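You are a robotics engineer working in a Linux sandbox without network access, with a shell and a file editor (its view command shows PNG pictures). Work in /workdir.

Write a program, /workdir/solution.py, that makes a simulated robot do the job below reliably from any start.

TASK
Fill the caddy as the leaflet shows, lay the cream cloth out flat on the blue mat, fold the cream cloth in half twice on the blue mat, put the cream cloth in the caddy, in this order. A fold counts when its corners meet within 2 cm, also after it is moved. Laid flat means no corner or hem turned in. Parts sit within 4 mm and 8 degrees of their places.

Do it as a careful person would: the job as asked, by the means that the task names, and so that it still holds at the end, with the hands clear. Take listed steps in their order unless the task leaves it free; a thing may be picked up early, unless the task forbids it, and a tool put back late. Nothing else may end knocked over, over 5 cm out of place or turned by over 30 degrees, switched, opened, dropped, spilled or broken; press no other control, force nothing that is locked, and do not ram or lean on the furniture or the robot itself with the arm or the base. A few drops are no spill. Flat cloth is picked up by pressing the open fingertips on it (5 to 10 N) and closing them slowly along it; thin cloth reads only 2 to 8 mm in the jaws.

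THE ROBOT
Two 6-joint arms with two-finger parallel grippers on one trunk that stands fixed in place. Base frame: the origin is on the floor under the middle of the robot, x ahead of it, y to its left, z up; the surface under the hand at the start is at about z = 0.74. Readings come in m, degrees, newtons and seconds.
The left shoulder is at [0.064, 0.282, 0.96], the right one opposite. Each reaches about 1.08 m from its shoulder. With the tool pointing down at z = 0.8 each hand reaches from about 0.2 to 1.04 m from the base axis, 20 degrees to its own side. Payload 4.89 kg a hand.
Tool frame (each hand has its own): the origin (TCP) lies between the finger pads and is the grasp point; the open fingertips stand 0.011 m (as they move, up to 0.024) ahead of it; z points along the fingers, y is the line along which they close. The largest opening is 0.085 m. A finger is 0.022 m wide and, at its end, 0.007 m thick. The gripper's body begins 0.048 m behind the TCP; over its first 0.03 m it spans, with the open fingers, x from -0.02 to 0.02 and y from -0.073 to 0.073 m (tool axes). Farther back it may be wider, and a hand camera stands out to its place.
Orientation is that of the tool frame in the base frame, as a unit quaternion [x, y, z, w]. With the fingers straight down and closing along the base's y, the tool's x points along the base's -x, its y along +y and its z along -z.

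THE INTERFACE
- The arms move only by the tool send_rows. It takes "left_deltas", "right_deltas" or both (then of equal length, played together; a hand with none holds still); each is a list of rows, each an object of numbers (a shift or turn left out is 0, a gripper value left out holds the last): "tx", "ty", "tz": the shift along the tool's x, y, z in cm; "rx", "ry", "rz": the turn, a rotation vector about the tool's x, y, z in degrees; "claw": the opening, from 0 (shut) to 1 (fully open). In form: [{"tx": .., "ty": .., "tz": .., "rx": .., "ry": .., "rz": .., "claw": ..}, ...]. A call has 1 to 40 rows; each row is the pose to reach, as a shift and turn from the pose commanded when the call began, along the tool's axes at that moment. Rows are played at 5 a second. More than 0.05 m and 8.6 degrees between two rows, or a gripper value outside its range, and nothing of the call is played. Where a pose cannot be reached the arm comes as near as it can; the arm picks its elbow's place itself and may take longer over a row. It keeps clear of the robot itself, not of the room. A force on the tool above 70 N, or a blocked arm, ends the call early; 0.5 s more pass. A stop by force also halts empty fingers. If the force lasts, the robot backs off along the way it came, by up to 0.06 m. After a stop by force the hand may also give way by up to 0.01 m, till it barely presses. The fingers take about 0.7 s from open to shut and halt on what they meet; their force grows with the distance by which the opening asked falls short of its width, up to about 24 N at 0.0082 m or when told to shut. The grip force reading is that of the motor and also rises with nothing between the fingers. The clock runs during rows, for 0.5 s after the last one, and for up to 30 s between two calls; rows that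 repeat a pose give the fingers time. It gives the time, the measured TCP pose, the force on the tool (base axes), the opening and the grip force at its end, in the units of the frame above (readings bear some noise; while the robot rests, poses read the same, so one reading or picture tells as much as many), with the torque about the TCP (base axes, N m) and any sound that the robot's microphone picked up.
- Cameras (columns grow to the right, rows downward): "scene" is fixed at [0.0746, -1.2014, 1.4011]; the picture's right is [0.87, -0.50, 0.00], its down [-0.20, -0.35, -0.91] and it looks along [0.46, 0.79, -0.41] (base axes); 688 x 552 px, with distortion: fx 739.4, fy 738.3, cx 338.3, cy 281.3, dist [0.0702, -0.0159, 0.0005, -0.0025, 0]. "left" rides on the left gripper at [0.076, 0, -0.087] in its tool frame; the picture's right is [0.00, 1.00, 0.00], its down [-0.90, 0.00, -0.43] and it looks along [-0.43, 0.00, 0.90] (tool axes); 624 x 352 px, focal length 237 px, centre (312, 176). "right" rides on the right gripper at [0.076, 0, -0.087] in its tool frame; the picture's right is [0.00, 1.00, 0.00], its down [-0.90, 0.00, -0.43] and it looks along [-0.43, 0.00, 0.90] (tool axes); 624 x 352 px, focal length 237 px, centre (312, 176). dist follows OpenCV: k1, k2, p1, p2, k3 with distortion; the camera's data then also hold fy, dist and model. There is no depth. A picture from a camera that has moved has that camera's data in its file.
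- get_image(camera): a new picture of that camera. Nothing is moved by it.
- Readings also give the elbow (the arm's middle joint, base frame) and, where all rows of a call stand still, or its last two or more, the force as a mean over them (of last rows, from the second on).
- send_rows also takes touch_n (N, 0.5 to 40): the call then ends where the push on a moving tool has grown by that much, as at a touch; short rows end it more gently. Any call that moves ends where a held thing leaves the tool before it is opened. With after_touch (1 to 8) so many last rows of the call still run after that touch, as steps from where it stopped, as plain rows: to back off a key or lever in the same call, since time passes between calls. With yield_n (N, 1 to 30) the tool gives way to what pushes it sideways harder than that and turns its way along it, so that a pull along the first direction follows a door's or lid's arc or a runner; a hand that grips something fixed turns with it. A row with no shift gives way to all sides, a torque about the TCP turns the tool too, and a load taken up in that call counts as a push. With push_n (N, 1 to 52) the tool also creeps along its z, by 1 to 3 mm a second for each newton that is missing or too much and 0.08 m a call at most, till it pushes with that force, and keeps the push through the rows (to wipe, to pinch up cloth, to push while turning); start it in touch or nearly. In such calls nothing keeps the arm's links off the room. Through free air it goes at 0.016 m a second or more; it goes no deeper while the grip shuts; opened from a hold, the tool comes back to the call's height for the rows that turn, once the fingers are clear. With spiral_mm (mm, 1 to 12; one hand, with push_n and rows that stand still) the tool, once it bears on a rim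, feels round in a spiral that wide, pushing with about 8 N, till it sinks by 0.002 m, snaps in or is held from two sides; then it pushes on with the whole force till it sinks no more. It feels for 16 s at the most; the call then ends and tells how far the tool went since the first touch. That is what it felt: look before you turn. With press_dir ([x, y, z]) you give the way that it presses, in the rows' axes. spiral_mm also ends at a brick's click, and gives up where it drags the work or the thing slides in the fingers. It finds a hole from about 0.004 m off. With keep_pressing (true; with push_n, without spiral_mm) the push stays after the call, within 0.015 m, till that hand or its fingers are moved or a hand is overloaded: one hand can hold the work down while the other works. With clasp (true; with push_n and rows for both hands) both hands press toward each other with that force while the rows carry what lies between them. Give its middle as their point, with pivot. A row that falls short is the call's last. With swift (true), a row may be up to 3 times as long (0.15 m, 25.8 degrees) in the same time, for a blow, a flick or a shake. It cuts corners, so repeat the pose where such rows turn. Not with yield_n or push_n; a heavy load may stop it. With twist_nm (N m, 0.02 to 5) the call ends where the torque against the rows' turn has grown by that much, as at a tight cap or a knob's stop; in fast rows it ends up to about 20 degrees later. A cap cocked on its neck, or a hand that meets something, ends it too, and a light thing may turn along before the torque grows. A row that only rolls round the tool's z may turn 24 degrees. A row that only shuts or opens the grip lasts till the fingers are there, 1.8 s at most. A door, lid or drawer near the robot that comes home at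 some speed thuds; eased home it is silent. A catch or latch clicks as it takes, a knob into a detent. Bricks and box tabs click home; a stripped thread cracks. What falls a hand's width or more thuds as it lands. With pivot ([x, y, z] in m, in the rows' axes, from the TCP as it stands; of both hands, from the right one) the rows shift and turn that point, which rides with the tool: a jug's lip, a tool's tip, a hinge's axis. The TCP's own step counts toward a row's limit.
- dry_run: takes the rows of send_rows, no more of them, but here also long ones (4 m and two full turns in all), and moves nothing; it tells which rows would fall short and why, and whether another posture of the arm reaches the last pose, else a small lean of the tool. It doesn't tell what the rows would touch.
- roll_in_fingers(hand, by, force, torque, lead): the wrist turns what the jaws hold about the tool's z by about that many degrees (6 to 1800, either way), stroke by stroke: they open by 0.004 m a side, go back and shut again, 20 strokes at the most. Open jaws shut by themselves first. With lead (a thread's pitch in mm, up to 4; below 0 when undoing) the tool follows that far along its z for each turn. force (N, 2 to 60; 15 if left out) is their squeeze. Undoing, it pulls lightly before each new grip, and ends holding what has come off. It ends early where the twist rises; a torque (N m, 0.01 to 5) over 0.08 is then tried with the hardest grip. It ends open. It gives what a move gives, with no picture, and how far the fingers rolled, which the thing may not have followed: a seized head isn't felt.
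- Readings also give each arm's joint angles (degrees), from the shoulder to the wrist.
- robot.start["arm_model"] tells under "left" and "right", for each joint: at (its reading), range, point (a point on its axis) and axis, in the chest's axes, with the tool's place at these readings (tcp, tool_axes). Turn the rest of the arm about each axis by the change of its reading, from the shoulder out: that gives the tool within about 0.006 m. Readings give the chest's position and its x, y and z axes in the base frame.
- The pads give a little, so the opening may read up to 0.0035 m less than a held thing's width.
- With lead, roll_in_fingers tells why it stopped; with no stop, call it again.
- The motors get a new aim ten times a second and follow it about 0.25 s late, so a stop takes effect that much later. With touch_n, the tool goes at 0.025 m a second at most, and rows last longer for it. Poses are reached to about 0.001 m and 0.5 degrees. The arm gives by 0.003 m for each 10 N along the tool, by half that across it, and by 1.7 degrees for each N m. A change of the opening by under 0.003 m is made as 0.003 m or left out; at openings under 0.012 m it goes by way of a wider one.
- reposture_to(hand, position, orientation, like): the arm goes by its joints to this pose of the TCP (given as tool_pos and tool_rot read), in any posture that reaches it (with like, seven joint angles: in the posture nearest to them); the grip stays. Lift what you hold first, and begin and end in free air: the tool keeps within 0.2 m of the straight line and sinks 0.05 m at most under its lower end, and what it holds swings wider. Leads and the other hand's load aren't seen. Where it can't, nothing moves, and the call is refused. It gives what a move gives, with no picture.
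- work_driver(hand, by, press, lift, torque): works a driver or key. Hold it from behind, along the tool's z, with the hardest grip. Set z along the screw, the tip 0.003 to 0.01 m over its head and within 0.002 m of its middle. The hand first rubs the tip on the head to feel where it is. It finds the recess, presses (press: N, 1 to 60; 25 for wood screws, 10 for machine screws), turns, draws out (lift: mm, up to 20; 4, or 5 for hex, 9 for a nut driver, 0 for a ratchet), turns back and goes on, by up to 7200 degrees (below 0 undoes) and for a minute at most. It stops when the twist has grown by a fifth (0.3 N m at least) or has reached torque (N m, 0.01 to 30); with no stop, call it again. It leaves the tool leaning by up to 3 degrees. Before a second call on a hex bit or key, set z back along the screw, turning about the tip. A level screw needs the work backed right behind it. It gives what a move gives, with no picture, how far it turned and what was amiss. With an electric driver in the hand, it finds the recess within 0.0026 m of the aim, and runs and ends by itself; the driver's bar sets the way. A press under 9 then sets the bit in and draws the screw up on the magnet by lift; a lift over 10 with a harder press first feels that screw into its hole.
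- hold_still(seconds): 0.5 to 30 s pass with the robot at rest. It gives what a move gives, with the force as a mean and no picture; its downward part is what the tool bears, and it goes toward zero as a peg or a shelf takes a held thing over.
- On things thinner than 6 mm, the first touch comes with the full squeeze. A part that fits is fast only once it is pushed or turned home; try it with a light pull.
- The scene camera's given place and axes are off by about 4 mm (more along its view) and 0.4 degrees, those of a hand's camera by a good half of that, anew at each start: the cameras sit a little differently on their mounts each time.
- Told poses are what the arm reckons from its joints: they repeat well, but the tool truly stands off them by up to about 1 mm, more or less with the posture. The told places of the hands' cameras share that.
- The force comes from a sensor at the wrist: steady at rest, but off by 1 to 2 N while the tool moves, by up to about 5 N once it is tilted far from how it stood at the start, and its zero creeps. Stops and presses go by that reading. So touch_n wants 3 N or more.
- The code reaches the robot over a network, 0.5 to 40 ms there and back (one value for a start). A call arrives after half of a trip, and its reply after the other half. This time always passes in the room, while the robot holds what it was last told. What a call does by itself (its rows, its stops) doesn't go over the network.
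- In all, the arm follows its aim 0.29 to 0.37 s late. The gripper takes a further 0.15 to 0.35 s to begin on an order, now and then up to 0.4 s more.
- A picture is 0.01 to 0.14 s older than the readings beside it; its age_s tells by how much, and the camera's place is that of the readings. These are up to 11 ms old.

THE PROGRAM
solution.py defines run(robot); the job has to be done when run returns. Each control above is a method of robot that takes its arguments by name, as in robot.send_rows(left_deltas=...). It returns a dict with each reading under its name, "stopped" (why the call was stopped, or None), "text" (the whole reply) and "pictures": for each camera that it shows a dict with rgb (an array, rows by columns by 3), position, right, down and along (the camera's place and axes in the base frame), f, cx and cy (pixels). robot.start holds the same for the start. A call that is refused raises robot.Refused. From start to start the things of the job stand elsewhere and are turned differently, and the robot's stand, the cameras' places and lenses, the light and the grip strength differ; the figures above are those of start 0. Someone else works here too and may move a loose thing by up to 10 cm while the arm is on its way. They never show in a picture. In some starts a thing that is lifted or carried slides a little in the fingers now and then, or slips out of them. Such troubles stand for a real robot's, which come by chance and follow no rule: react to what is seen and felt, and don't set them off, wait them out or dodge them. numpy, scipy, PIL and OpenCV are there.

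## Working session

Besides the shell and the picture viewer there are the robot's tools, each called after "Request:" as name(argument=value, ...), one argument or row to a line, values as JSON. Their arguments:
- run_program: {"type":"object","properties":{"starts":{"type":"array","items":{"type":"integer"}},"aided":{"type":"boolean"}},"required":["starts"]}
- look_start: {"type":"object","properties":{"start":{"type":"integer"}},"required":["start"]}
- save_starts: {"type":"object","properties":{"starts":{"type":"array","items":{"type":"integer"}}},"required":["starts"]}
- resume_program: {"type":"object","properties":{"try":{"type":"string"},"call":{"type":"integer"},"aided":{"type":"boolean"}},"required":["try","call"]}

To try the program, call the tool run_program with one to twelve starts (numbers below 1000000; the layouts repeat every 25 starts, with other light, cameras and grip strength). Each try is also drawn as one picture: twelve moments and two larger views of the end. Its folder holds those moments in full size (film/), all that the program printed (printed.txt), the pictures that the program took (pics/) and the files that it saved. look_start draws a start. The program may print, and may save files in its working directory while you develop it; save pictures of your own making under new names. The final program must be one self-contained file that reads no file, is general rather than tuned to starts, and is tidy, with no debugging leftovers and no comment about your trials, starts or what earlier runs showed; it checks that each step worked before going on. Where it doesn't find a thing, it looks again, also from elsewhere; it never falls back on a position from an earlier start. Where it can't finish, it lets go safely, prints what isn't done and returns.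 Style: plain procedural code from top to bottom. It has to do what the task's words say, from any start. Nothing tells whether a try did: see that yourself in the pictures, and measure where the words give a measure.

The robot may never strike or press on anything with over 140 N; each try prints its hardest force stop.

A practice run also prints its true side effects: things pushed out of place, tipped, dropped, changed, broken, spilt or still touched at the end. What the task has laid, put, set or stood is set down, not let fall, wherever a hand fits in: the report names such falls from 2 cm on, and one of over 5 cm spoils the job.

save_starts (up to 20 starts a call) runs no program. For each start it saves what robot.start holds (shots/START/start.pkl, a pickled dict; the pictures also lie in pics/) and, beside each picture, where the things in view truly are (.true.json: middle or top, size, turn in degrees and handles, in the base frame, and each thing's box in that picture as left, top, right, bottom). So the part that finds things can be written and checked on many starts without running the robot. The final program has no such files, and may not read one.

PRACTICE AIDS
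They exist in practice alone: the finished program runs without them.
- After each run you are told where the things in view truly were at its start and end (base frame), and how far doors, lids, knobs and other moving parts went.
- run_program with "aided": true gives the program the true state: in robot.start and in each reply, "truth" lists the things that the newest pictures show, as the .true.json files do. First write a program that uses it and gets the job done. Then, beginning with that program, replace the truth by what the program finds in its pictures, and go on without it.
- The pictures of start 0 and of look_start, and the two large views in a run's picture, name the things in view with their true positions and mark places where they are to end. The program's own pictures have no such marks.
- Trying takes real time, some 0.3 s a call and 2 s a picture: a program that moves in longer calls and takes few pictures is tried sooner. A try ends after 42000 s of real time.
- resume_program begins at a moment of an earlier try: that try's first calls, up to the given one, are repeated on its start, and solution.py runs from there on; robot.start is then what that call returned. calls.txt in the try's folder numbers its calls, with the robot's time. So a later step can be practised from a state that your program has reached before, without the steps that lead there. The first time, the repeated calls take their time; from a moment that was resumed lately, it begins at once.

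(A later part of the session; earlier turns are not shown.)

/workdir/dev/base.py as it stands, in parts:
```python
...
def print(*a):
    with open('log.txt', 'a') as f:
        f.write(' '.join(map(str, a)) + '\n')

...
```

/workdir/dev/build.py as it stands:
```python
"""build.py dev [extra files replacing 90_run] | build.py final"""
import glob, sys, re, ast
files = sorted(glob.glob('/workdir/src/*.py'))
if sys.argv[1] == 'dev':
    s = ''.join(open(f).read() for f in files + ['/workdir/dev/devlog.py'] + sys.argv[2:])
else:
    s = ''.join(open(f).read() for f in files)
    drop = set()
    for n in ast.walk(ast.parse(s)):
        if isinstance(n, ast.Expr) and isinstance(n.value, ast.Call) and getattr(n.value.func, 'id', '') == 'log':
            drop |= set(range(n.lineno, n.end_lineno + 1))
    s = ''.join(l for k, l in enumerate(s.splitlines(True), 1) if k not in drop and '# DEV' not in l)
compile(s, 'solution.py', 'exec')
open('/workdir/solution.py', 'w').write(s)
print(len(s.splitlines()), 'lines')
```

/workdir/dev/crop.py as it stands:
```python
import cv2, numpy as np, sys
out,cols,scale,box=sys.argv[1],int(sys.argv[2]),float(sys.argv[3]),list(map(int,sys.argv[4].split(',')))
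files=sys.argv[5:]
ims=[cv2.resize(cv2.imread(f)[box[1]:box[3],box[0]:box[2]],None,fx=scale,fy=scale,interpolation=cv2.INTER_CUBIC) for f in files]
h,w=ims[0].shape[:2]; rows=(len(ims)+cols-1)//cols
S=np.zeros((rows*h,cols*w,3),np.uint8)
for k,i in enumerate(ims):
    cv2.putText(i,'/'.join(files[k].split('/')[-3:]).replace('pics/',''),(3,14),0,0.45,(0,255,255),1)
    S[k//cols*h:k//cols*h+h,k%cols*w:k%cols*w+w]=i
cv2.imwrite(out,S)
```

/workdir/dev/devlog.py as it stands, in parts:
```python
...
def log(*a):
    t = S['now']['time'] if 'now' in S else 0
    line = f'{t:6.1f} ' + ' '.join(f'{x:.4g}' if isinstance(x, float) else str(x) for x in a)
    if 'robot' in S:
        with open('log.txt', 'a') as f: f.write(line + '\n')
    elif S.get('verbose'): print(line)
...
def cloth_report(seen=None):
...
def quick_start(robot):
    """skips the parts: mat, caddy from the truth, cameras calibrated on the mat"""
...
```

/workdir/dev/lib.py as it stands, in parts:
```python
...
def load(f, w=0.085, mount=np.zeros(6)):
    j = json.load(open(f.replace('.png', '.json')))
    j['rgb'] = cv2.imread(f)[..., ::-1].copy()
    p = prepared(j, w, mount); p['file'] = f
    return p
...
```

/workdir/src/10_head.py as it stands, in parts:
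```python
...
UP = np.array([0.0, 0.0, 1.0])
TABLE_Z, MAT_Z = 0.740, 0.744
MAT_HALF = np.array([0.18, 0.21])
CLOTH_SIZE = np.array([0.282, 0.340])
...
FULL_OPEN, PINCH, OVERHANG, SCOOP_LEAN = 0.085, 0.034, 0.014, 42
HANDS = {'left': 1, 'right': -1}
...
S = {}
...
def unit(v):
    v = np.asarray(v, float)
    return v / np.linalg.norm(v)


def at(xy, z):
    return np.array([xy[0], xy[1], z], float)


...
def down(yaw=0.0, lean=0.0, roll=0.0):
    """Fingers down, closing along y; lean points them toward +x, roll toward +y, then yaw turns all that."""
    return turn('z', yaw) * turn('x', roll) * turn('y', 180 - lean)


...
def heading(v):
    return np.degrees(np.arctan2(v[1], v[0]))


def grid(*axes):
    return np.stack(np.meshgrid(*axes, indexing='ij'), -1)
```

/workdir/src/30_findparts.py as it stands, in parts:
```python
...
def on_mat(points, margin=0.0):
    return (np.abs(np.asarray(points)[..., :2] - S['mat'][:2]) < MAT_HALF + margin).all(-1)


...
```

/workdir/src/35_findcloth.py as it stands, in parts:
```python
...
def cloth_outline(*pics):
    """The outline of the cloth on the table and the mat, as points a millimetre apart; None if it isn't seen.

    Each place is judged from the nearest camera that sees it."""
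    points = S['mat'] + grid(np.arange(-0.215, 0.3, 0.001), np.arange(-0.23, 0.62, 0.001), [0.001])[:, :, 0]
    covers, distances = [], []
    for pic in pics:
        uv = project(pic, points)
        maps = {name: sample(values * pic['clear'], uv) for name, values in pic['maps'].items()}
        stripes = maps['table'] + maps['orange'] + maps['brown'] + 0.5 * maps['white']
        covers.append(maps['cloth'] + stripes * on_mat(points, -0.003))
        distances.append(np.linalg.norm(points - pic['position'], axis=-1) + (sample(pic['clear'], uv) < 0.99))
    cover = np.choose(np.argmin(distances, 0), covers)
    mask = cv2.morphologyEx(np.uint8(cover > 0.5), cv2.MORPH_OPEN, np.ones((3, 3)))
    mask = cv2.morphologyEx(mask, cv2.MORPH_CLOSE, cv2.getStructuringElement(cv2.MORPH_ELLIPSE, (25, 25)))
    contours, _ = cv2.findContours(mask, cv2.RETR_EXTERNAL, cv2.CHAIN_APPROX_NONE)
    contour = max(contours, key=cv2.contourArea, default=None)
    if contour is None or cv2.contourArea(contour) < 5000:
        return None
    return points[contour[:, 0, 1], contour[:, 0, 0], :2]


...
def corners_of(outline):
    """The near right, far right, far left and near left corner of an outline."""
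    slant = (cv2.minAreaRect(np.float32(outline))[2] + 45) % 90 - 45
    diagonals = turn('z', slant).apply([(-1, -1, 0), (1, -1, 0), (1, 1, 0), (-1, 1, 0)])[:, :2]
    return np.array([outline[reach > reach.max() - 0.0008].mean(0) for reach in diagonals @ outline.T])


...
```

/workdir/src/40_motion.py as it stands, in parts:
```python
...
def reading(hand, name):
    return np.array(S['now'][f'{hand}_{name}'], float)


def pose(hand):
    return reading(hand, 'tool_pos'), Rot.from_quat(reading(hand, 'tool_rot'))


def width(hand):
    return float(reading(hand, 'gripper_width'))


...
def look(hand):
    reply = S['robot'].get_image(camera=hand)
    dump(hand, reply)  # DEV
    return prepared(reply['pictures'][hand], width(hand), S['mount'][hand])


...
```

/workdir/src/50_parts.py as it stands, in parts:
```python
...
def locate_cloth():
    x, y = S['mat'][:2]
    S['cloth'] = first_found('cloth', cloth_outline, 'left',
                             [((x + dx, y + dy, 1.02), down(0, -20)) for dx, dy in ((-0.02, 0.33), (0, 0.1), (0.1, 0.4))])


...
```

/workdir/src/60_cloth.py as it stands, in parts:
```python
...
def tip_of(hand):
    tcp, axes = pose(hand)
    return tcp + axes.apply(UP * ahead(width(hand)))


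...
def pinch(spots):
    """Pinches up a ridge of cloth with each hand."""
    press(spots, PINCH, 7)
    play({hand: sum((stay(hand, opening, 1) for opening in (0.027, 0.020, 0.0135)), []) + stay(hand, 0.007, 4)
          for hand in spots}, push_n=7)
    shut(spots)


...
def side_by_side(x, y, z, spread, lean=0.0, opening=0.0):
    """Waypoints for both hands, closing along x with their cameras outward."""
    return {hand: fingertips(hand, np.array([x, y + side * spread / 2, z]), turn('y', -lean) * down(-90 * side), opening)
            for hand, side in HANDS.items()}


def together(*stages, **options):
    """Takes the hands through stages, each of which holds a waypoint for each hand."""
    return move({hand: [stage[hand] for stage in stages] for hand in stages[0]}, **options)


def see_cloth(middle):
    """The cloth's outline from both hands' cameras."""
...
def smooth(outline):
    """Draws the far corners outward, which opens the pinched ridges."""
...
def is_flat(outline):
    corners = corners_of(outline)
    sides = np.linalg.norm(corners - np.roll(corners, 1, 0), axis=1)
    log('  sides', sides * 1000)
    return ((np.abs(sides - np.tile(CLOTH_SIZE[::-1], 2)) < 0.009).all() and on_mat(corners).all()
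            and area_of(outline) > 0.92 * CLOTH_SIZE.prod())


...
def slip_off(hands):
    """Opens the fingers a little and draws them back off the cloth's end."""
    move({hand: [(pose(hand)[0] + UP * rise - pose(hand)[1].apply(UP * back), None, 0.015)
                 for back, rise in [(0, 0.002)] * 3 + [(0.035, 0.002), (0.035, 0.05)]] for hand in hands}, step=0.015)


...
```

View /workdir/view/a.png

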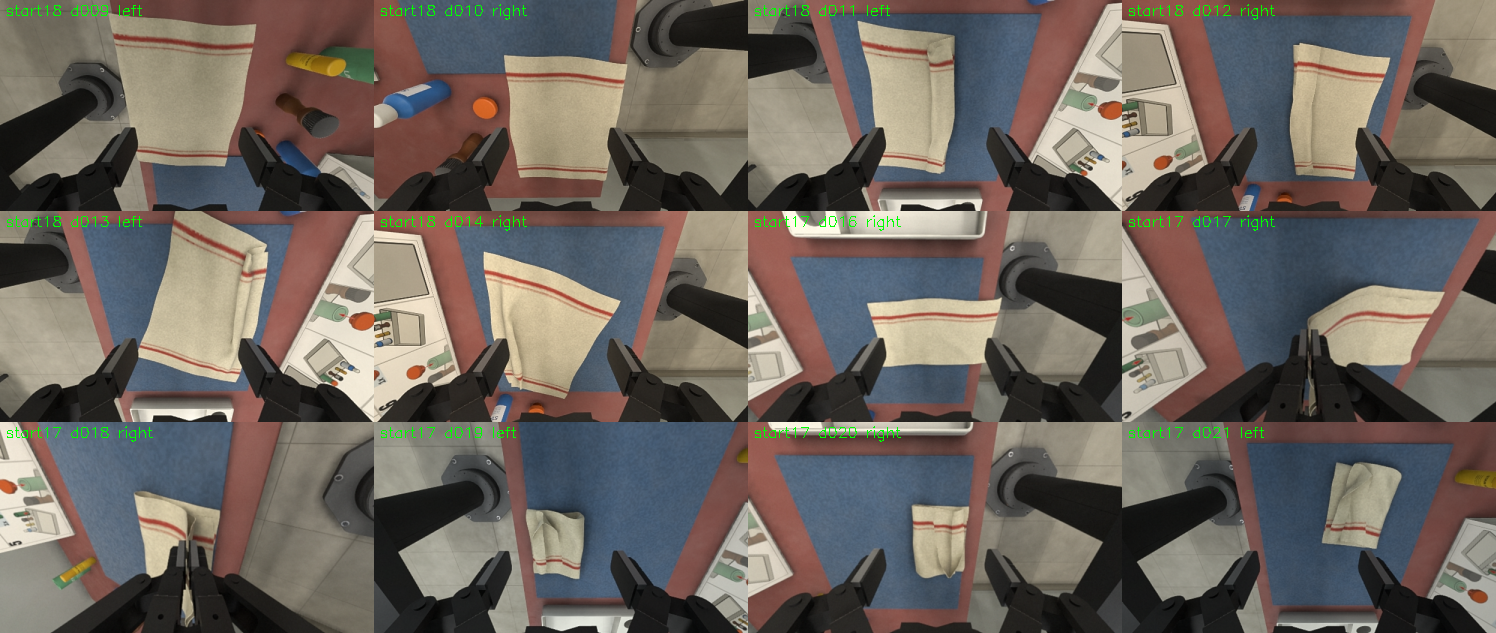

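```bash
cd /workdir; cat > dev/t41.py <<'E'
import json,glob,numpy as np
for n in range(25):
    T={}
    for f in glob.glob(f'/workdir/shots/{n}/pics/*.true.json'):
        j=json.load(open(f)); j=j if isinstance(j,list) else j.get('things',j)
        for t in j: T.setdefault(t['name'],t)
    m=np.array(T['blue mat']['top']); c=T['cream cloth']
    C=np.round((np.array(c['own_corners'])[[1,2,3,0]]-m)*1000).astype(int)
    print(n,m[:2],C.tolist(),c['lies_open'],c['top_z'])
E
python3 dev/t41.py; ls shots/2/pics; python3 dev/crop.py view/a.png 2 1.2 0,0,624,352 shots/2/pics/000_left.png shots/3/pics/000_left.png shots/12/pics/000_left.png shots/6/pics/000_left.png shots/16/pics/000_left.png shots/0/pics/000_left.png
```

```text
0 [ 0.675 -0.105] [[-229, 195, -47], [16, 158, 1], [50, 497, -3], [-226, 532, -3]] 0.99 0.745
1 [ 0.675 -0.005] [[-234, 209, -30], [33, 204, 2], [29, 545, -3], [-234, 550, -33]] 0.99 0.747
2 [ 0.725 -0.055] [[-168, 221, -3], [-36, 211, -3], [-10, 443, -3], [-175, 448, -1]] 0.41 0.781
3 [ 0.725 -0.055] [[-168, 221, -3], [-36, 211, -3], [-10, 443, -3], [-175, 448, -1]] 0.41 0.781
4 [ 0.675 -0.055] [[-232, 175, -29], [34, 179, 1], [21, 511, -3], [-230, 510, -43]] 0.94 0.753
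5 [ 0.625 -0.105] [[-232, 161, -27], [37, 167, 1], [20, 508, -3], [-230, 501, -44]] 0.96 0.745
6 [ 0.775 -0.055] [[-231, 198, -14], [44, 237, -2], [6, 556, -3], [-232, 536, -56]] 0.93 0.769
7 [ 0.675 -0.105] [[-229, 232, -49], [15, 211, -3], [30, 552, -3], [-232, 573, -32]] 0.95 0.744
8 [ 0.625 -0.155] [[-231, 153, -12], [47, 174, 1], [12, 509, -4], [-232, 492, -50]] 0.98 0.745
9 [ 0.725 -0.155] [[-236, 220, -25], [33, 185, 1], [66, 524, -3], [-214, 559, -3]] 1.0 0.746
10 [ 0.675 -0.105] [[-211, 184, -3], [70, 206, 2], [34, 545, -3], [-238, 522, -25]] 1.0 0.746
11 [ 0.625 -0.155] [[-228, 215, -45], [21, 182, 1], [52, 519, -3], [-228, 552, -7]] 1.0 0.746
12 [ 0.675 -0.055] [[-233, 232, -37], [27, 219, -3], [20, 557, -3], [-230, 570, -28]] 0.94 0.768
13 [ 0.625 -0.105] [[-235, 187, -31], [31, 169, 1], [43, 510, -3], [-234, 528, -15]] 1.0 0.745
14 [ 0.675 -0.055] [[-232, 166, -11], [47, 181, 1], [21, 515, -3], [-235, 503, -39]] 0.99 0.748
15 [ 0.675 -0.105] [[-227, 175, -48], [18, 159, 1], [27, 494, -3], [-232, 516, -34]] 0.94 0.752
16 [ 0.625 -0.155] [[-235, 216, -30], [30, 204, 2], [31, 501, 27], [-227, 556, -5]] 0.95 0.771
17 [0.675 0.045] [[-230, 215, -51], [13, 184, 1], [40, 523, -3], [-231, 552, -23]] 0.96 0.746
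18 [ 0.775 -0.105] [[-228, 195, -46], [20, 175, 1], [34, 516, -3], [-231, 535, -29]] 0.96 0.745
19 [ 0.675 -0.005] [[-231, 218, -7], [48, 224, -3], [35, 556, -3], [-234, 557, -27]] 1.0 0.748
20 [0.725 0.045] [[-234, 181, -31], [32, 170, 1], [36, 510, -3], [-232, 521, -28]] 1.0 0.745
21 [ 0.625 -0.105] [[-232, 174, -37], [27, 156, 1], [38, 498, -3], [-230, 514, -27]] 0.99 0.745
22 [ 0.625 -0.155] [[-234, 181, -14], [44, 177, 1], [39, 519, -3], [-231, 521, -27]] 1.0 0.745
23 [ 0.675 -0.155] [[-232, 175, -33], [31, 179, 1], [15, 520, -3], [-229, 515, -49]] 0.95 0.745
24 [ 0.625 -0.055] [[-230, 184, -40], [26, 178, 1], [23, 520, -3], [-229, 524, -43]] 0.95 0.745
000_left.json
000_left.png
000_left.true.json
000_right.json
000_right.png
000_right.true.json
000_scene.json
000_scene.png
000_scene.true.json
```

View /workdir/view/a.png

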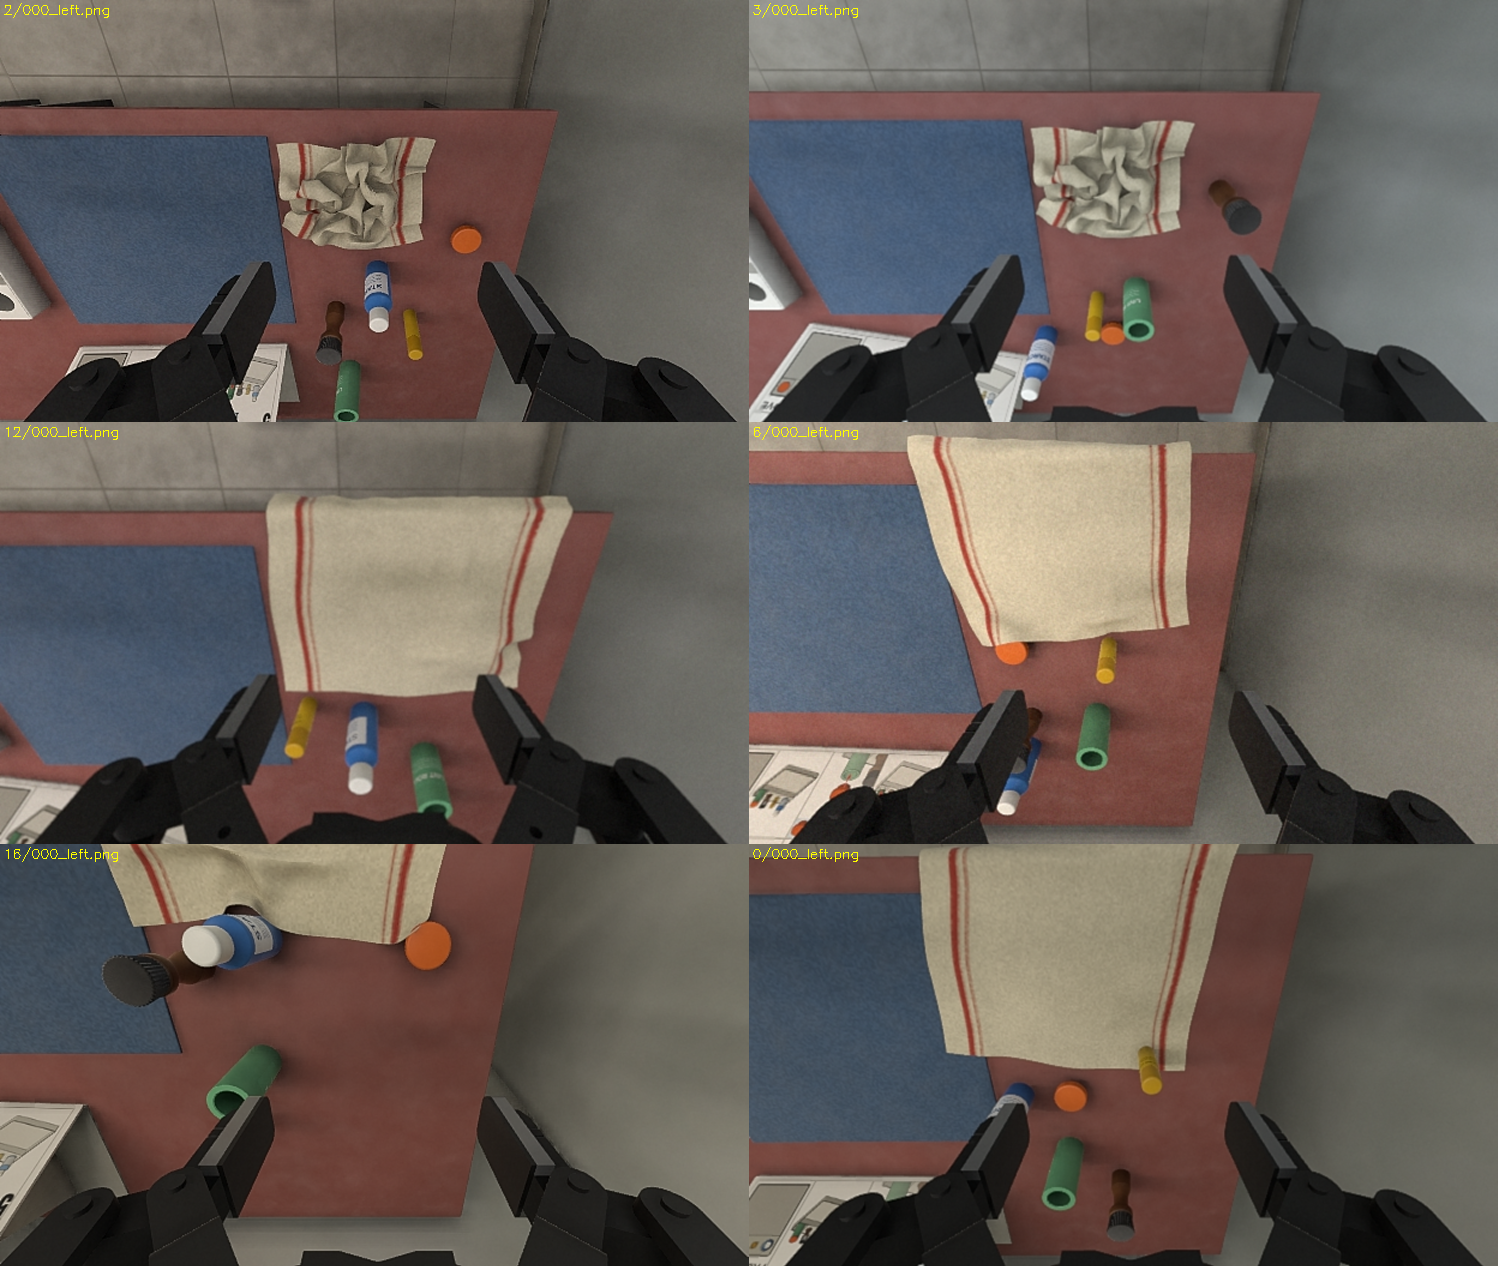

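```bash
cd /workdir; grep -h ' end \[' runs/070_start*/log.txt | sed -E 's/top.*//; s/ +/ /g' | awk 'NR%2==0' | cut -c1-120
python3 - <<'E'
s=open('/workdir/src/35_findcloth.py').read()
s=s.replace("points = S['mat'] + grid(np.arange(-0.215, 0.3, 0.001), np.arange(-0.23, 0.62, 0.001), [0.001])[:, :, 0]",
"points = at((S['edge'], S['mat'][1]), MAT_Z) + grid(np.arange(0.005, 0.5, 0.001), np.arange(-0.23, 0.62, 0.001), [0.001])[:, :, 0]")
open('/workdir/src/35_findcloth.py','w').write(s)
E
cat > dev/c2.py <<'E'

def lay_out(outline):
    """Hangs the cloth from its far corners and draws it onto the mat."""
    inset, lean, back, height = S['V']
    _, right, left, _ = corners_of(outline)
    along = unit(left - right)
    outward = np.array([along[1], -along[0]])
    spots, full = {}, CLOTH_SIZE[1] - 0.003
    for (hand, side), corner in zip(HANDS.items(), (left, right)):
        for margin in (0.024, 0.03, 0.018, 0.036, 0.042, 0.048, 0.054):
            spots[hand] = corner - outward * inset - along * side * margin, down(heading(outward) - 90 * side)
            if on_mat(spots[hand][0], 0.014) == on_mat(spots[hand][0], -0.006):
                break
        full -= margin
    pinch(spots)
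    (x, y), spread = np.mean([tip_of(hand) for hand in HANDS], 0)[:2], np.linalg.norm(tip_of('left') - tip_of('right'))
    full = min(full, spread + 0.03)
    hang, flap = CLOTH_SIZE[0] - inset - PINCH / 2, inset - PINCH / 2
    near, middle = S['mat'][:2] - (MAT_HALF[0] + 0.005, 0)
    together({hand: (pose(hand)[0] + UP * 0.03, None, 0) for hand in HANDS},
             side_by_side(x - 0.06, y, 0.77 + hang, min(spread, full)),
             side_by_side(near - 0.03, middle, 0.77 + hang, full), step=0.035)
    log('  hang', [(width(h), reading(h, 'finger_force')) for h in HANDS], cloth_report())
    end = near + hang + 0.02
    together(*[side_by_side(x, middle, z, full, lean) for x, z, lean in
               ((near - 0.02, MAT_Z + hang, 0), (end - 0.08, 0.805, lean / 2), (end, MAT_Z + height, lean))], step=0.025)
    look('left'); look('right')
    log('  above', cloth_report())
    together(side_by_side(end - back, middle, 0.756, full, lean), step=0.006)
    look('left'); look('right')
    log('  down', cloth_report(), tip_of('left') - S['mat'])
    slip_off(HANDS)


def run(robot):
    quick_start(robot)
    S['filled'] = 5
    S['leaflet'] = at(S['mat'][:2] + (0.23, -0.05), TABLE_Z), Rot.identity()
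    n = int(os.getcwd().split('start')[-1])
    S['V'] = [(0.045, 45, 0.0, 0.04), (0.045, 45, 0.02, 0.04), (0.04, 45, 0.012, 0.035), (0.06, 45, 0.035, 0.055)][n // 25]
    log('VARIANT', S['V'])
    try:
        locate_cloth()
        outline = see_cloth(S['cloth'].mean(0) + (0.03, 0))
        lay_out(outline)
        smooth(see_cloth(S['mat']))
        log('FLAT', is_flat(see_cloth(S['mat'])))
    except Trouble as trouble:
        log('GAVE UP', trouble)
E
python3 dev/build.py dev dev/c2.py
```

```text
 128.9 end [-0.18 -0.113] at [-177, -110, 34] [[1, 2, 33], [-2, -5, -33], [2, 5, -31], [0, -1, 33]] 
 136.6 end [-0.164 -0.124] at [-146, -120, 34] [[20, 4, 32], [-18, -5, -33], [-22, 3, -32], [19, -1, 32]] 
 124.6 end [-0.168 0.028] at [-151, 31, 35] [[18, 2, 33], [-17, -4, -34], [-18, 4, -33], [17, -2, 34]] 
 124.8 end [-0.173 -0.017] at [-155, -14, 34] [[16, 2, 33], [-18, -4, -33], [-16, 2, -32], [16, -1, 33]] 
 127.1 end [-0.173 0.03 ] at [-157, 33, 34] [[16, 4, 33], [-16, -4, -33], [-14, 2, -32], [15, -1, 33]] 
 143.3 end [-0.167 -0.013] at [-151, -10, 35] [[16, 4, 32], [-16, -4, -34], [-16, -2, -33], [14, 1, 36]] 
 126.5 end [-0.168 -0.01 ] at [-149, -4, 35] [[18, 5, 33], [-18, -6, -34], [-16, -2, -33], [17, 2, 34]] 
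 124.6 end [-0.172 0.029] at [-151, 34, 34] [[19, 4, 32], [-20, -5, -33], [-19, 3, -32], [18, -2, 33]] 
 121.4 end [-0.169 -0.014] at [-147, -12, 34] [[20, 2, 33], [-21, -4, -33], [-21, 4, -32], [20, -3, 33]] 
 126.4 end [-0.176 0.032] at [-157, 34, 35] [[18, 3, 33], [-19, -4, -34], [-16, 3, -33], [16, -1, 34]] 
 143.7 end [-0.172 0.029] at [-152, 33, 35] [[20, 3, 33], [-20, -5, -34], [-19, 3, -33], [18, -2, 34]] 
1571 lines
```

Request:
run_program(
  starts=[4,22,20,29,47,45,54,72,70,79,97,95],
  aided=true,
)

```text
start 4: the program ran to its end; ended at 73 s after 48 calls; force stops 0; side effects: none; picture: runs/071_start4/film.png
truly, at the start (base frame, m): blue starch bottle middle [0.716, 0.271, 0.803], turned 68.0 degrees; yellow stain stick middle [0.926, 0.381, 0.786], turned 6.0 degrees; round clothes brush middle [0.797, 0.227, 0.793], turned 91.0 degrees; green lint roll middle [0.858, 0.297, 0.79], turned -24.0 degrees; orange stopper middle [0.736, 0.377, 0.752], turned -155.0 degrees; cream cloth middle [0.567, 0.287, 0.739], its own corners [[0.445, 0.455, 0.701], [0.443, 0.12, 0.715], [0.709, 0.124, 0.745], [0.696, 0.456, 0.741]], 94% lying open; blue mat top [0.675, -0.055, 0.744], turned -90.0 degrees; caddy top [0.623, -0.425, 0.744], turned -90.0 degrees; caddy middle [0.66, -0.425, 0.772], turned -90.0 degrees
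truly, at the end (base frame, m): blue starch bottle middle [0.716, 0.271, 0.803], turned 68.0 degrees; yellow stain stick middle [0.926, 0.381, 0.786], turned 6.0 degrees; round clothes brush middle [0.797, 0.227, 0.793], turned 91.0 degrees; green lint roll middle [0.858, 0.297, 0.79], turned -24.0 degrees; orange stopper middle [0.736, 0.377, 0.752], turned -155.0 degrees; cream cloth middle [0.662, -0.055, 0.745], its own corners [[0.519, 0.12, 0.745], [0.52, -0.22, 0.745], [0.8, -0.221, 0.745], [0.797, 0.111, 0.745]], 99% lying open; blue mat top [0.675, -0.055, 0.744], turned -90.0 degrees; caddy top [0.623, -0.425, 0.744], turned -90.0 degrees; caddy middle [0.66, -0.425, 0.772], turned -90.0 degrees; leaflet middle [1.007, -0.036, 0.873], turned -90.0 degrees

start 22: the program ran to its end; ended at 71 s after 48 calls; force stops 0; side effects: none; picture: runs/071_start22/film.png
truly, at the start (base frame, m): blue starch bottle middle [0.719, 0.116, 0.803], turned -119.0 degrees; yellow stain stick middle [0.725, 0.19, 0.786], turned -103.0 degrees; round clothes brush middle [0.732, 0.266, 0.793], turned 7.0 degrees; green lint roll middle [0.911, 0.003, 0.79], turned 108.0 degrees; orange stopper middle [0.818, 0.143, 0.752], turned -146.0 degrees; cream cloth middle [0.53, 0.192, 0.74], its own corners [[0.394, 0.366, 0.717], [0.391, 0.026, 0.73], [0.669, 0.022, 0.745], [0.664, 0.364, 0.741]], 100% lying open; blue mat top [0.625, -0.155, 0.744], turned -90.0 degrees; caddy top [0.573, -0.525, 0.744], turned -90.0 degrees; caddy middle [0.61, -0.525, 0.772], turned -90.0 degrees
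truly, at the end (base frame, m): blue starch bottle middle [0.719, 0.116, 0.803], turned -119.0 degrees; yellow stain stick middle [0.725, 0.19, 0.786], turned -103.0 degrees; round clothes brush middle [0.732, 0.266, 0.793], turned 7.0 degrees; green lint roll middle [0.911, 0.003, 0.79], turned 108.0 degrees; orange stopper middle [0.818, 0.143, 0.752], turned -146.0 degrees; cream cloth middle [0.623, -0.154, 0.745], its own corners [[0.481, 0.026, 0.745], [0.477, -0.315, 0.745], [0.757, -0.324, 0.745], [0.757, 0.01, 0.745]], 98% lying open; blue mat top [0.625, -0.155, 0.744], turned -90.0 degrees; caddy top [0.573, -0.525, 0.744], turned -90.0 degrees; leaflet middle [0.933, -0.306, 0.873], turned -102.0 degrees; caddy middle [0.61, -0.525, 0.772], turned -90.0 degrees

start 20: the program ran to its end; ended at 77 s after 49 calls; force stops 0; side effects: none; picture: runs/071_start20/film.png
truly, at the start (base frame, m): blue starch bottle middle [0.93, 0.282, 0.803], turned 66.0 degrees; yellow stain stick middle [0.836, 0.348, 0.786], turned -12.0 degrees; round clothes brush middle [1.017, 0.3, 0.793], turned 179.0 degrees; green lint roll middle [0.861, 0.459, 0.79], turned 57.0 degrees; orange stopper middle [0.775, 0.333, 0.752], turned 77.0 degrees; cream cloth middle [0.623, 0.387, 0.74], its own corners [[0.493, 0.566, 0.716], [0.491, 0.226, 0.713], [0.757, 0.215, 0.745], [0.761, 0.555, 0.741]], 100% lying open; blue mat top [0.725, 0.045, 0.744], turned -90.0 degrees; caddy top [0.673, -0.325, 0.744], turned -90.0 degrees; caddy middle [0.71, -0.325, 0.772], turned -90.0 degrees
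truly, at the end (base frame, m): blue starch bottle middle [0.93, 0.282, 0.803], turned 66.0 degrees; yellow stain stick middle [0.836, 0.348, 0.786], turned -12.0 degrees; round clothes brush middle [1.017, 0.3, 0.793], turned 179.0 degrees; green lint roll middle [0.861, 0.459, 0.79], turned 57.0 degrees; orange stopper middle [0.775, 0.333, 0.752], turned 77.0 degrees; cream cloth middle [0.712, 0.045, 0.745], its own corners [[0.569, 0.224, 0.745], [0.567, -0.117, 0.745], [0.847, -0.124, 0.745], [0.844, 0.213, 0.745]], 100% lying open; blue mat top [0.725, 0.045, 0.744], turned -90.0 degrees; caddy top [0.673, -0.325, 0.744], turned -90.0 degrees; caddy middle [0.71, -0.325, 0.772], turned -90.0 degrees; leaflet middle [1.063, -0.058, 0.873], turned -86.0 degrees

start 29: the program ran to its end; ended at 74 s after 49 calls; force stops 0; side effects: none; picture: runs/071_start29/film.png
truly, at the start (base frame, m): blue starch bottle middle [0.716, 0.271, 0.803], turned 68.0 degrees; yellow stain stick middle [0.926, 0.381, 0.786], turned 6.0 degrees; round clothes brush middle [0.797, 0.227, 0.793], turned 91.0 degrees; green lint roll middle [0.858, 0.297, 0.79], turned -24.0 degrees; orange stopper middle [0.736, 0.377, 0.752], turned -155.0 degrees; cream cloth middle [0.567, 0.287, 0.739], its own corners [[0.445, 0.455, 0.701], [0.443, 0.12, 0.715], [0.709, 0.124, 0.745], [0.696, 0.456, 0.741]], 94% lying open; blue mat top [0.675, -0.055, 0.744], turned -90.0 degrees; caddy top [0.623, -0.425, 0.744], turned -90.0 degrees; caddy middle [0.66, -0.425, 0.772], turned -90.0 degrees
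truly, at the end (base frame, m): blue starch bottle middle [0.716, 0.271, 0.803], turned 68.0 degrees; yellow stain stick middle [0.926, 0.381, 0.786], turned 6.0 degrees; round clothes brush middle [0.797, 0.227, 0.793], turned 91.0 degrees; green lint roll middle [0.858, 0.297, 0.79], turned -24.0 degrees; orange stopper middle [0.736, 0.377, 0.752], turned -155.0 degrees; cream cloth middle [0.67, -0.047, 0.745], its own corners [[0.522, 0.125, 0.745], [0.53, -0.214, 0.745], [0.81, -0.211, 0.745], [0.799, 0.126, 0.746]], 100% lying open; blue mat top [0.675, -0.055, 0.744], turned -90.0 degrees; caddy top [0.623, -0.425, 0.744], turned -90.0 degrees; caddy middle [0.66, -0.425, 0.772], turned -90.0 degrees; leaflet middle [1.007, -0.036, 0.873], turned -90.0 degrees

start 47: the program ran to its end; ended at 79 s after 49 calls; force stops 0; side effects: none; picture: runs/071_start47/film.png
truly, at the start (base frame, m): blue starch bottle middle [0.719, 0.116, 0.803], turned -119.0 degrees; yellow stain stick middle [0.725, 0.19, 0.786], turned -103.0 degrees; round clothes brush middle [0.732, 0.266, 0.793], turned 7.0 degrees; green lint roll middle [0.911, 0.003, 0.79], turned 108.0 degrees; orange stopper middle [0.818, 0.143, 0.752], turned -146.0 degrees; cream cloth middle [0.53, 0.192, 0.74], its own corners [[0.394, 0.366, 0.717], [0.391, 0.026, 0.73], [0.669, 0.022, 0.745], [0.664, 0.364, 0.741]], 100% lying open; blue mat top [0.625, -0.155, 0.744], turned -90.0 degrees; caddy top [0.573, -0.525, 0.744], turned -90.0 degrees; caddy middle [0.61, -0.525, 0.772], turned -90.0 degrees; leaflet middle [0.933, -0.306, 0.873], turned -102.0 degrees
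truly, at the end (base frame, m): blue starch bottle middle [0.719, 0.116, 0.803], turned -119.0 degrees; yellow stain stick middle [0.725, 0.19, 0.786], turned -103.0 degrees; round clothes brush middle [0.732, 0.266, 0.793], turned 7.0 degrees; green lint roll middle [0.911, 0.003, 0.79], turned 108.0 degrees; orange stopper middle [0.818, 0.143, 0.752], turned -146.0 degrees; cream cloth middle [0.662, -0.148, 0.745], its own corners [[0.532, 0.038, 0.745], [0.513, -0.303, 0.745], [0.785, -0.318, 0.747], [0.751, 0.007, 0.746]], 92% lying open; blue mat top [0.625, -0.155, 0.744], turned -90.0 degrees; caddy top [0.573, -0.525, 0.744], turned -90.0 degrees; caddy middle [0.61, -0.525, 0.772], turned -90.0 degrees; leaflet middle [0.933, -0.306, 0.873], turned -102.0 degrees

start 45: the program ran to its end; ended at 71 s after 48 calls; force stops 0; side effects: none; picture: runs/071_start45/film.png
truly, at the start (base frame, m): blue starch bottle middle [0.93, 0.282, 0.803], turned 66.0 degrees; yellow stain stick middle [0.836, 0.348, 0.786], turned -12.0 degrees; round clothes brush middle [1.017, 0.3, 0.793], turned 179.0 degrees; green lint roll middle [0.861, 0.459, 0.79], turned 57.0 degrees; orange stopper middle [0.775, 0.333, 0.752], turned 77.0 degrees; cream cloth middle [0.623, 0.387, 0.74], its own corners [[0.493, 0.566, 0.716], [0.491, 0.226, 0.713], [0.757, 0.215, 0.745], [0.761, 0.555, 0.741]], 100% lying open; blue mat top [0.725, 0.045, 0.744], turned -90.0 degrees; caddy top [0.673, -0.325, 0.744], turned -90.0 degrees
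truly, at the end (base frame, m): blue starch bottle middle [0.93, 0.282, 0.803], turned 66.0 degrees; yellow stain stick middle [0.836, 0.348, 0.786], turned -12.0 degrees; round clothes brush middle [1.017, 0.3, 0.793], turned 179.0 degrees; green lint roll middle [0.861, 0.459, 0.79], turned 57.0 degrees; orange stopper middle [0.775, 0.333, 0.752], turned 77.0 degrees; cream cloth middle [0.728, 0.043, 0.745], its own corners [[0.586, 0.223, 0.745], [0.583, -0.118, 0.745], [0.862, -0.126, 0.745], [0.857, 0.209, 0.745]], 100% lying open; blue mat top [0.725, 0.045, 0.744], turned -90.0 degrees; caddy top [0.673, -0.325, 0.744], turned -90.0 degrees; caddy middle [0.71, -0.325, 0.772], turned -90.0 degrees; leaflet middle [1.063, -0.058, 0.873], turned -86.0 degrees

start 54: the program ran to its end; ended at 76 s after 48 calls; force stops 0; side effects: none; picture: runs/071_start54/film.png
truly, at the start (base frame, m): blue starch bottle middle [0.716, 0.271, 0.803], turned 68.0 degrees; yellow stain stick middle [0.926, 0.381, 0.786], turned 6.0 degrees; round clothes brush middle [0.797, 0.227, 0.793], turned 91.0 degrees; green lint roll middle [0.858, 0.297, 0.79], turned -24.0 degrees; orange stopper middle [0.736, 0.377, 0.752], turned -155.0 degrees; cream cloth middle [0.567, 0.287, 0.739], its own corners [[0.445, 0.455, 0.701], [0.443, 0.12, 0.715], [0.709, 0.124, 0.745], [0.696, 0.456, 0.741]], 94% lying open; blue mat top [0.675, -0.055, 0.744], turned -90.0 degrees; caddy top [0.623, -0.425, 0.744], turned -90.0 degrees; caddy middle [0.66, -0.425, 0.772], turned -90.0 degrees
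truly, at the end (base frame, m): blue starch bottle middle [0.716, 0.271, 0.803], turned 68.0 degrees; yellow stain stick middle [0.926, 0.381, 0.786], turned 6.0 degrees; round clothes brush middle [0.797, 0.227, 0.793], turned 91.0 degrees; green lint roll middle [0.858, 0.297, 0.79], turned -24.0 degrees; orange stopper middle [0.736, 0.377, 0.752], turned -155.0 degrees; cream cloth middle [0.667, -0.056, 0.746], its own corners [[0.519, 0.116, 0.745], [0.531, -0.224, 0.745], [0.802, -0.22, 0.745], [0.798, 0.111, 0.745]], 99% lying open; blue mat top [0.675, -0.055, 0.744], turned -90.0 degrees; caddy top [0.623, -0.425, 0.744], turned -90.0 degrees; caddy middle [0.66, -0.425, 0.772], turned -90.0 degrees; leaflet middle [1.007, -0.036, 0.873], turned -90.0 degrees

start 72: the program ran to its end; ended at 76 s after 48 calls; force stops 0; side effects: none; picture: runs/071_start72/film.png
truly, at the start (base frame, m): blue starch bottle middle [0.719, 0.116, 0.803], turned -119.0 degrees; yellow stain stick middle [0.725, 0.19, 0.786], turned -103.0 degrees; round clothes brush middle [0.732, 0.266, 0.793], turned 7.0 degrees; green lint roll middle [0.911, 0.003, 0.79], turned 108.0 degrees; orange stopper middle [0.818, 0.143, 0.752], turned -146.0 degrees; cream cloth middle [0.53, 0.192, 0.74], its own corners [[0.394, 0.366, 0.717], [0.391, 0.026, 0.73], [0.669, 0.023, 0.745], [0.664, 0.364, 0.741]], 100% lying open; blue mat top [0.625, -0.155, 0.744], turned -90.0 degrees; caddy top [0.573, -0.525, 0.744], turned -90.0 degrees; caddy middle [0.61, -0.525, 0.772], turned -90.0 degrees; leaflet middle [0.933, -0.305, 0.873], turned -102.0 degrees
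truly, at the end (base frame, m): blue starch bottle middle [0.719, 0.116, 0.803], turned -119.0 degrees; yellow stain stick middle [0.725, 0.19, 0.786], turned -103.0 degrees; round clothes brush middle [0.732, 0.266, 0.793], turned 7.0 degrees; green lint roll middle [0.911, 0.003, 0.79], turned 108.0 degrees; orange stopper middle [0.818, 0.143, 0.752], turned -146.0 degrees; cream cloth middle [0.615, -0.152, 0.745], its own corners [[0.47, 0.026, 0.745], [0.47, -0.316, 0.745], [0.75, -0.322, 0.745], [0.75, 0.017, 0.745]], 100% lying open; blue mat top [0.625, -0.155, 0.744], turned -90.0 degrees; caddy top [0.573, -0.525, 0.744], turned -90.0 degrees; caddy middle [0.61, -0.525, 0.772], turned -90.0 degrees; leaflet middle [0.933, -0.305, 0.873], turned -102.0 degrees

start 70: the program ran to its end; ended at 71 s after 48 calls; force stops 0; side effects: none; picture: runs/071_start70/film.png
truly, at the start (base frame, m): blue starch bottle middle [0.93, 0.282, 0.803], turned 66.0 degrees; yellow stain stick middle [0.836, 0.348, 0.786], turned -12.0 degrees; round clothes brush middle [1.017, 0.3, 0.793], turned 179.0 degrees; green lint roll middle [0.861, 0.459, 0.79], turned 57.0 degrees; orange stopper middle [0.775, 0.333, 0.752], turned 77.0 degrees; cream cloth middle [0.623, 0.387, 0.74], its own corners [[0.493, 0.566, 0.716], [0.491, 0.226, 0.713], [0.757, 0.215, 0.745], [0.761, 0.555, 0.741]], 100% lying open; blue mat top [0.725, 0.045, 0.744], turned -90.0 degrees; caddy top [0.673, -0.325, 0.744], turned -90.0 degrees
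truly, at the end (base frame, m): blue starch bottle middle [0.93, 0.282, 0.803], turned 66.0 degrees; yellow stain stick middle [0.836, 0.348, 0.786], turned -12.0 degrees; round clothes brush middle [1.017, 0.3, 0.793], turned 179.0 degrees; green lint roll middle [0.861, 0.459, 0.79], turned 57.0 degrees; orange stopper middle [0.775, 0.333, 0.752], turned 77.0 degrees; cream cloth middle [0.734, 0.033, 0.746], its own corners [[0.57, 0.189, 0.745], [0.619, -0.149, 0.745], [0.852, -0.122, 0.745], [0.85, 0.217, 0.745]], 95% lying open; blue mat top [0.725, 0.045, 0.744], turned -90.0 degrees; caddy top [0.673, -0.325, 0.744], turned -90.0 degrees; caddy middle [0.71, -0.325, 0.772], turned -90.0 degrees; leaflet middle [1.063, -0.058, 0.873], turned -86.0 degrees

start 79: the program ran to its end; ended at 72 s after 48 calls; force stops 0; side effects: none; picture: runs/071_start79/film.png
truly, at the start (base frame, m): blue starch bottle middle [0.716, 0.271, 0.803], turned 68.0 degrees; yellow stain stick middle [0.926, 0.381, 0.786], turned 6.0 degrees; round clothes brush middle [0.797, 0.227, 0.793], turned 91.0 degrees; green lint roll middle [0.858, 0.297, 0.79], turned -24.0 degrees; orange stopper middle [0.736, 0.377, 0.752], turned -155.0 degrees; cream cloth middle [0.567, 0.287, 0.739], its own corners [[0.445, 0.455, 0.701], [0.443, 0.12, 0.715], [0.709, 0.124, 0.745], [0.696, 0.456, 0.741]], 94% lying open; blue mat top [0.675, -0.055, 0.744], turned -90.0 degrees; caddy top [0.623, -0.425, 0.744], turned -90.0 degrees; caddy middle [0.66, -0.425, 0.772], turned -90.0 degrees
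truly, at the end (base frame, m): blue starch bottle middle [0.716, 0.271, 0.803], turned 68.0 degrees; yellow stain stick middle [0.926, 0.381, 0.786], turned 6.0 degrees; round clothes brush middle [0.797, 0.227, 0.793], turned 91.0 degrees; green lint roll middle [0.858, 0.297, 0.79], turned -24.0 degrees; orange stopper middle [0.736, 0.377, 0.752], turned -155.0 degrees; cream cloth middle [0.669, -0.052, 0.745], its own corners [[0.526, 0.124, 0.745], [0.524, -0.215, 0.745], [0.806, -0.222, 0.745], [0.806, 0.116, 0.745]], 100% lying open; blue mat top [0.675, -0.055, 0.744], turned -90.0 degrees; caddy top [0.623, -0.425, 0.744], turned -90.0 degrees; caddy middle [0.66, -0.425, 0.772], turned -90.0 degrees; leaflet middle [1.007, -0.036, 0.873], turned -90.0 degrees

start 97: the program ran to its end; ended at 75 s after 48 calls; force stops 0; side effects: none; picture: runs/071_start97/film.png
truly, at the start (base frame, m): blue starch bottle middle [0.719, 0.116, 0.803], turned -119.0 degrees; yellow stain stick middle [0.725, 0.19, 0.786], turned -103.0 degrees; round clothes brush middle [0.732, 0.266, 0.793], turned 7.0 degrees; green lint roll middle [0.911, 0.003, 0.79], turned 108.0 degrees; orange stopper middle [0.818, 0.143, 0.752], turned -146.0 degrees; cream cloth middle [0.53, 0.192, 0.74], its own corners [[0.394, 0.366, 0.717], [0.391, 0.026, 0.73], [0.669, 0.022, 0.745], [0.664, 0.364, 0.741]], 100% lying open; blue mat top [0.625, -0.155, 0.744], turned -90.0 degrees; caddy top [0.573, -0.525, 0.744], turned -90.0 degrees
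truly, at the end (base frame, m): blue starch bottle middle [0.719, 0.116, 0.803], turned -119.0 degrees; yellow stain stick middle [0.725, 0.19, 0.786], turned -103.0 degrees; round clothes brush middle [0.732, 0.266, 0.793], turned 7.0 degrees; green lint roll middle [0.911, 0.003, 0.79], turned 108.0 degrees; orange stopper middle [0.818, 0.143, 0.752], turned -146.0 degrees; cream cloth middle [0.647, -0.153, 0.745], its own corners [[0.504, 0.025, 0.745], [0.502, -0.316, 0.745], [0.782, -0.322, 0.745], [0.777, 0.015, 0.745]], 100% lying open; blue mat top [0.625, -0.155, 0.744], turned -90.0 degrees; caddy top [0.573, -0.525, 0.744], turned -90.0 degrees; caddy middle [0.61, -0.525, 0.772], turned -90.0 degrees; leaflet middle [0.933, -0.306, 0.873], turned -102.0 degrees

start 95: the program ran to its end; ended at 76 s after 48 calls; force stops 0; side effects: none; picture: runs/071_start95/film.png
truly, at the start (base frame, m): blue starch bottle middle [0.93, 0.282, 0.803], turned 66.0 degrees; yellow stain stick middle [0.836, 0.348, 0.786], turned -12.0 degrees; round clothes brush middle [1.017, 0.3, 0.793], turned 179.0 degrees; green lint roll middle [0.861, 0.459, 0.79], turned 57.0 degrees; orange stopper middle [0.775, 0.333, 0.752], turned 77.0 degrees; cream cloth middle [0.623, 0.387, 0.74], its own corners [[0.493, 0.566, 0.716], [0.491, 0.226, 0.713], [0.757, 0.215, 0.745], [0.761, 0.555, 0.741]], 100% lying open; blue mat top [0.725, 0.045, 0.744], turned -90.0 degrees; caddy top [0.673, -0.325, 0.744], turned -90.0 degrees; caddy middle [0.71, -0.325, 0.772], turned -90.0 degrees
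truly, at the end (base frame, m): blue starch bottle middle [0.93, 0.282, 0.803], turned 66.0 degrees; yellow stain stick middle [0.836, 0.348, 0.786], turned -12.0 degrees; round clothes brush middle [1.017, 0.3, 0.793], turned 179.0 degrees; green lint roll middle [0.861, 0.459, 0.79], turned 57.0 degrees; orange stopper middle [0.775, 0.333, 0.752], turned 77.0 degrees; cream cloth middle [0.728, 0.056, 0.746], its own corners [[0.596, 0.241, 0.745], [0.578, -0.1, 0.745], [0.855, -0.12, 0.745], [0.869, 0.204, 0.759]], 96% lying open; blue mat top [0.725, 0.045, 0.744], turned -90.0 degrees; caddy top [0.673, -0.325, 0.744], turned -90.0 degrees; caddy middle [0.71, -0.325, 0.772], turned -90.0 degrees; leaflet middle [1.063, -0.058, 0.873], turned -86.0 degrees
```

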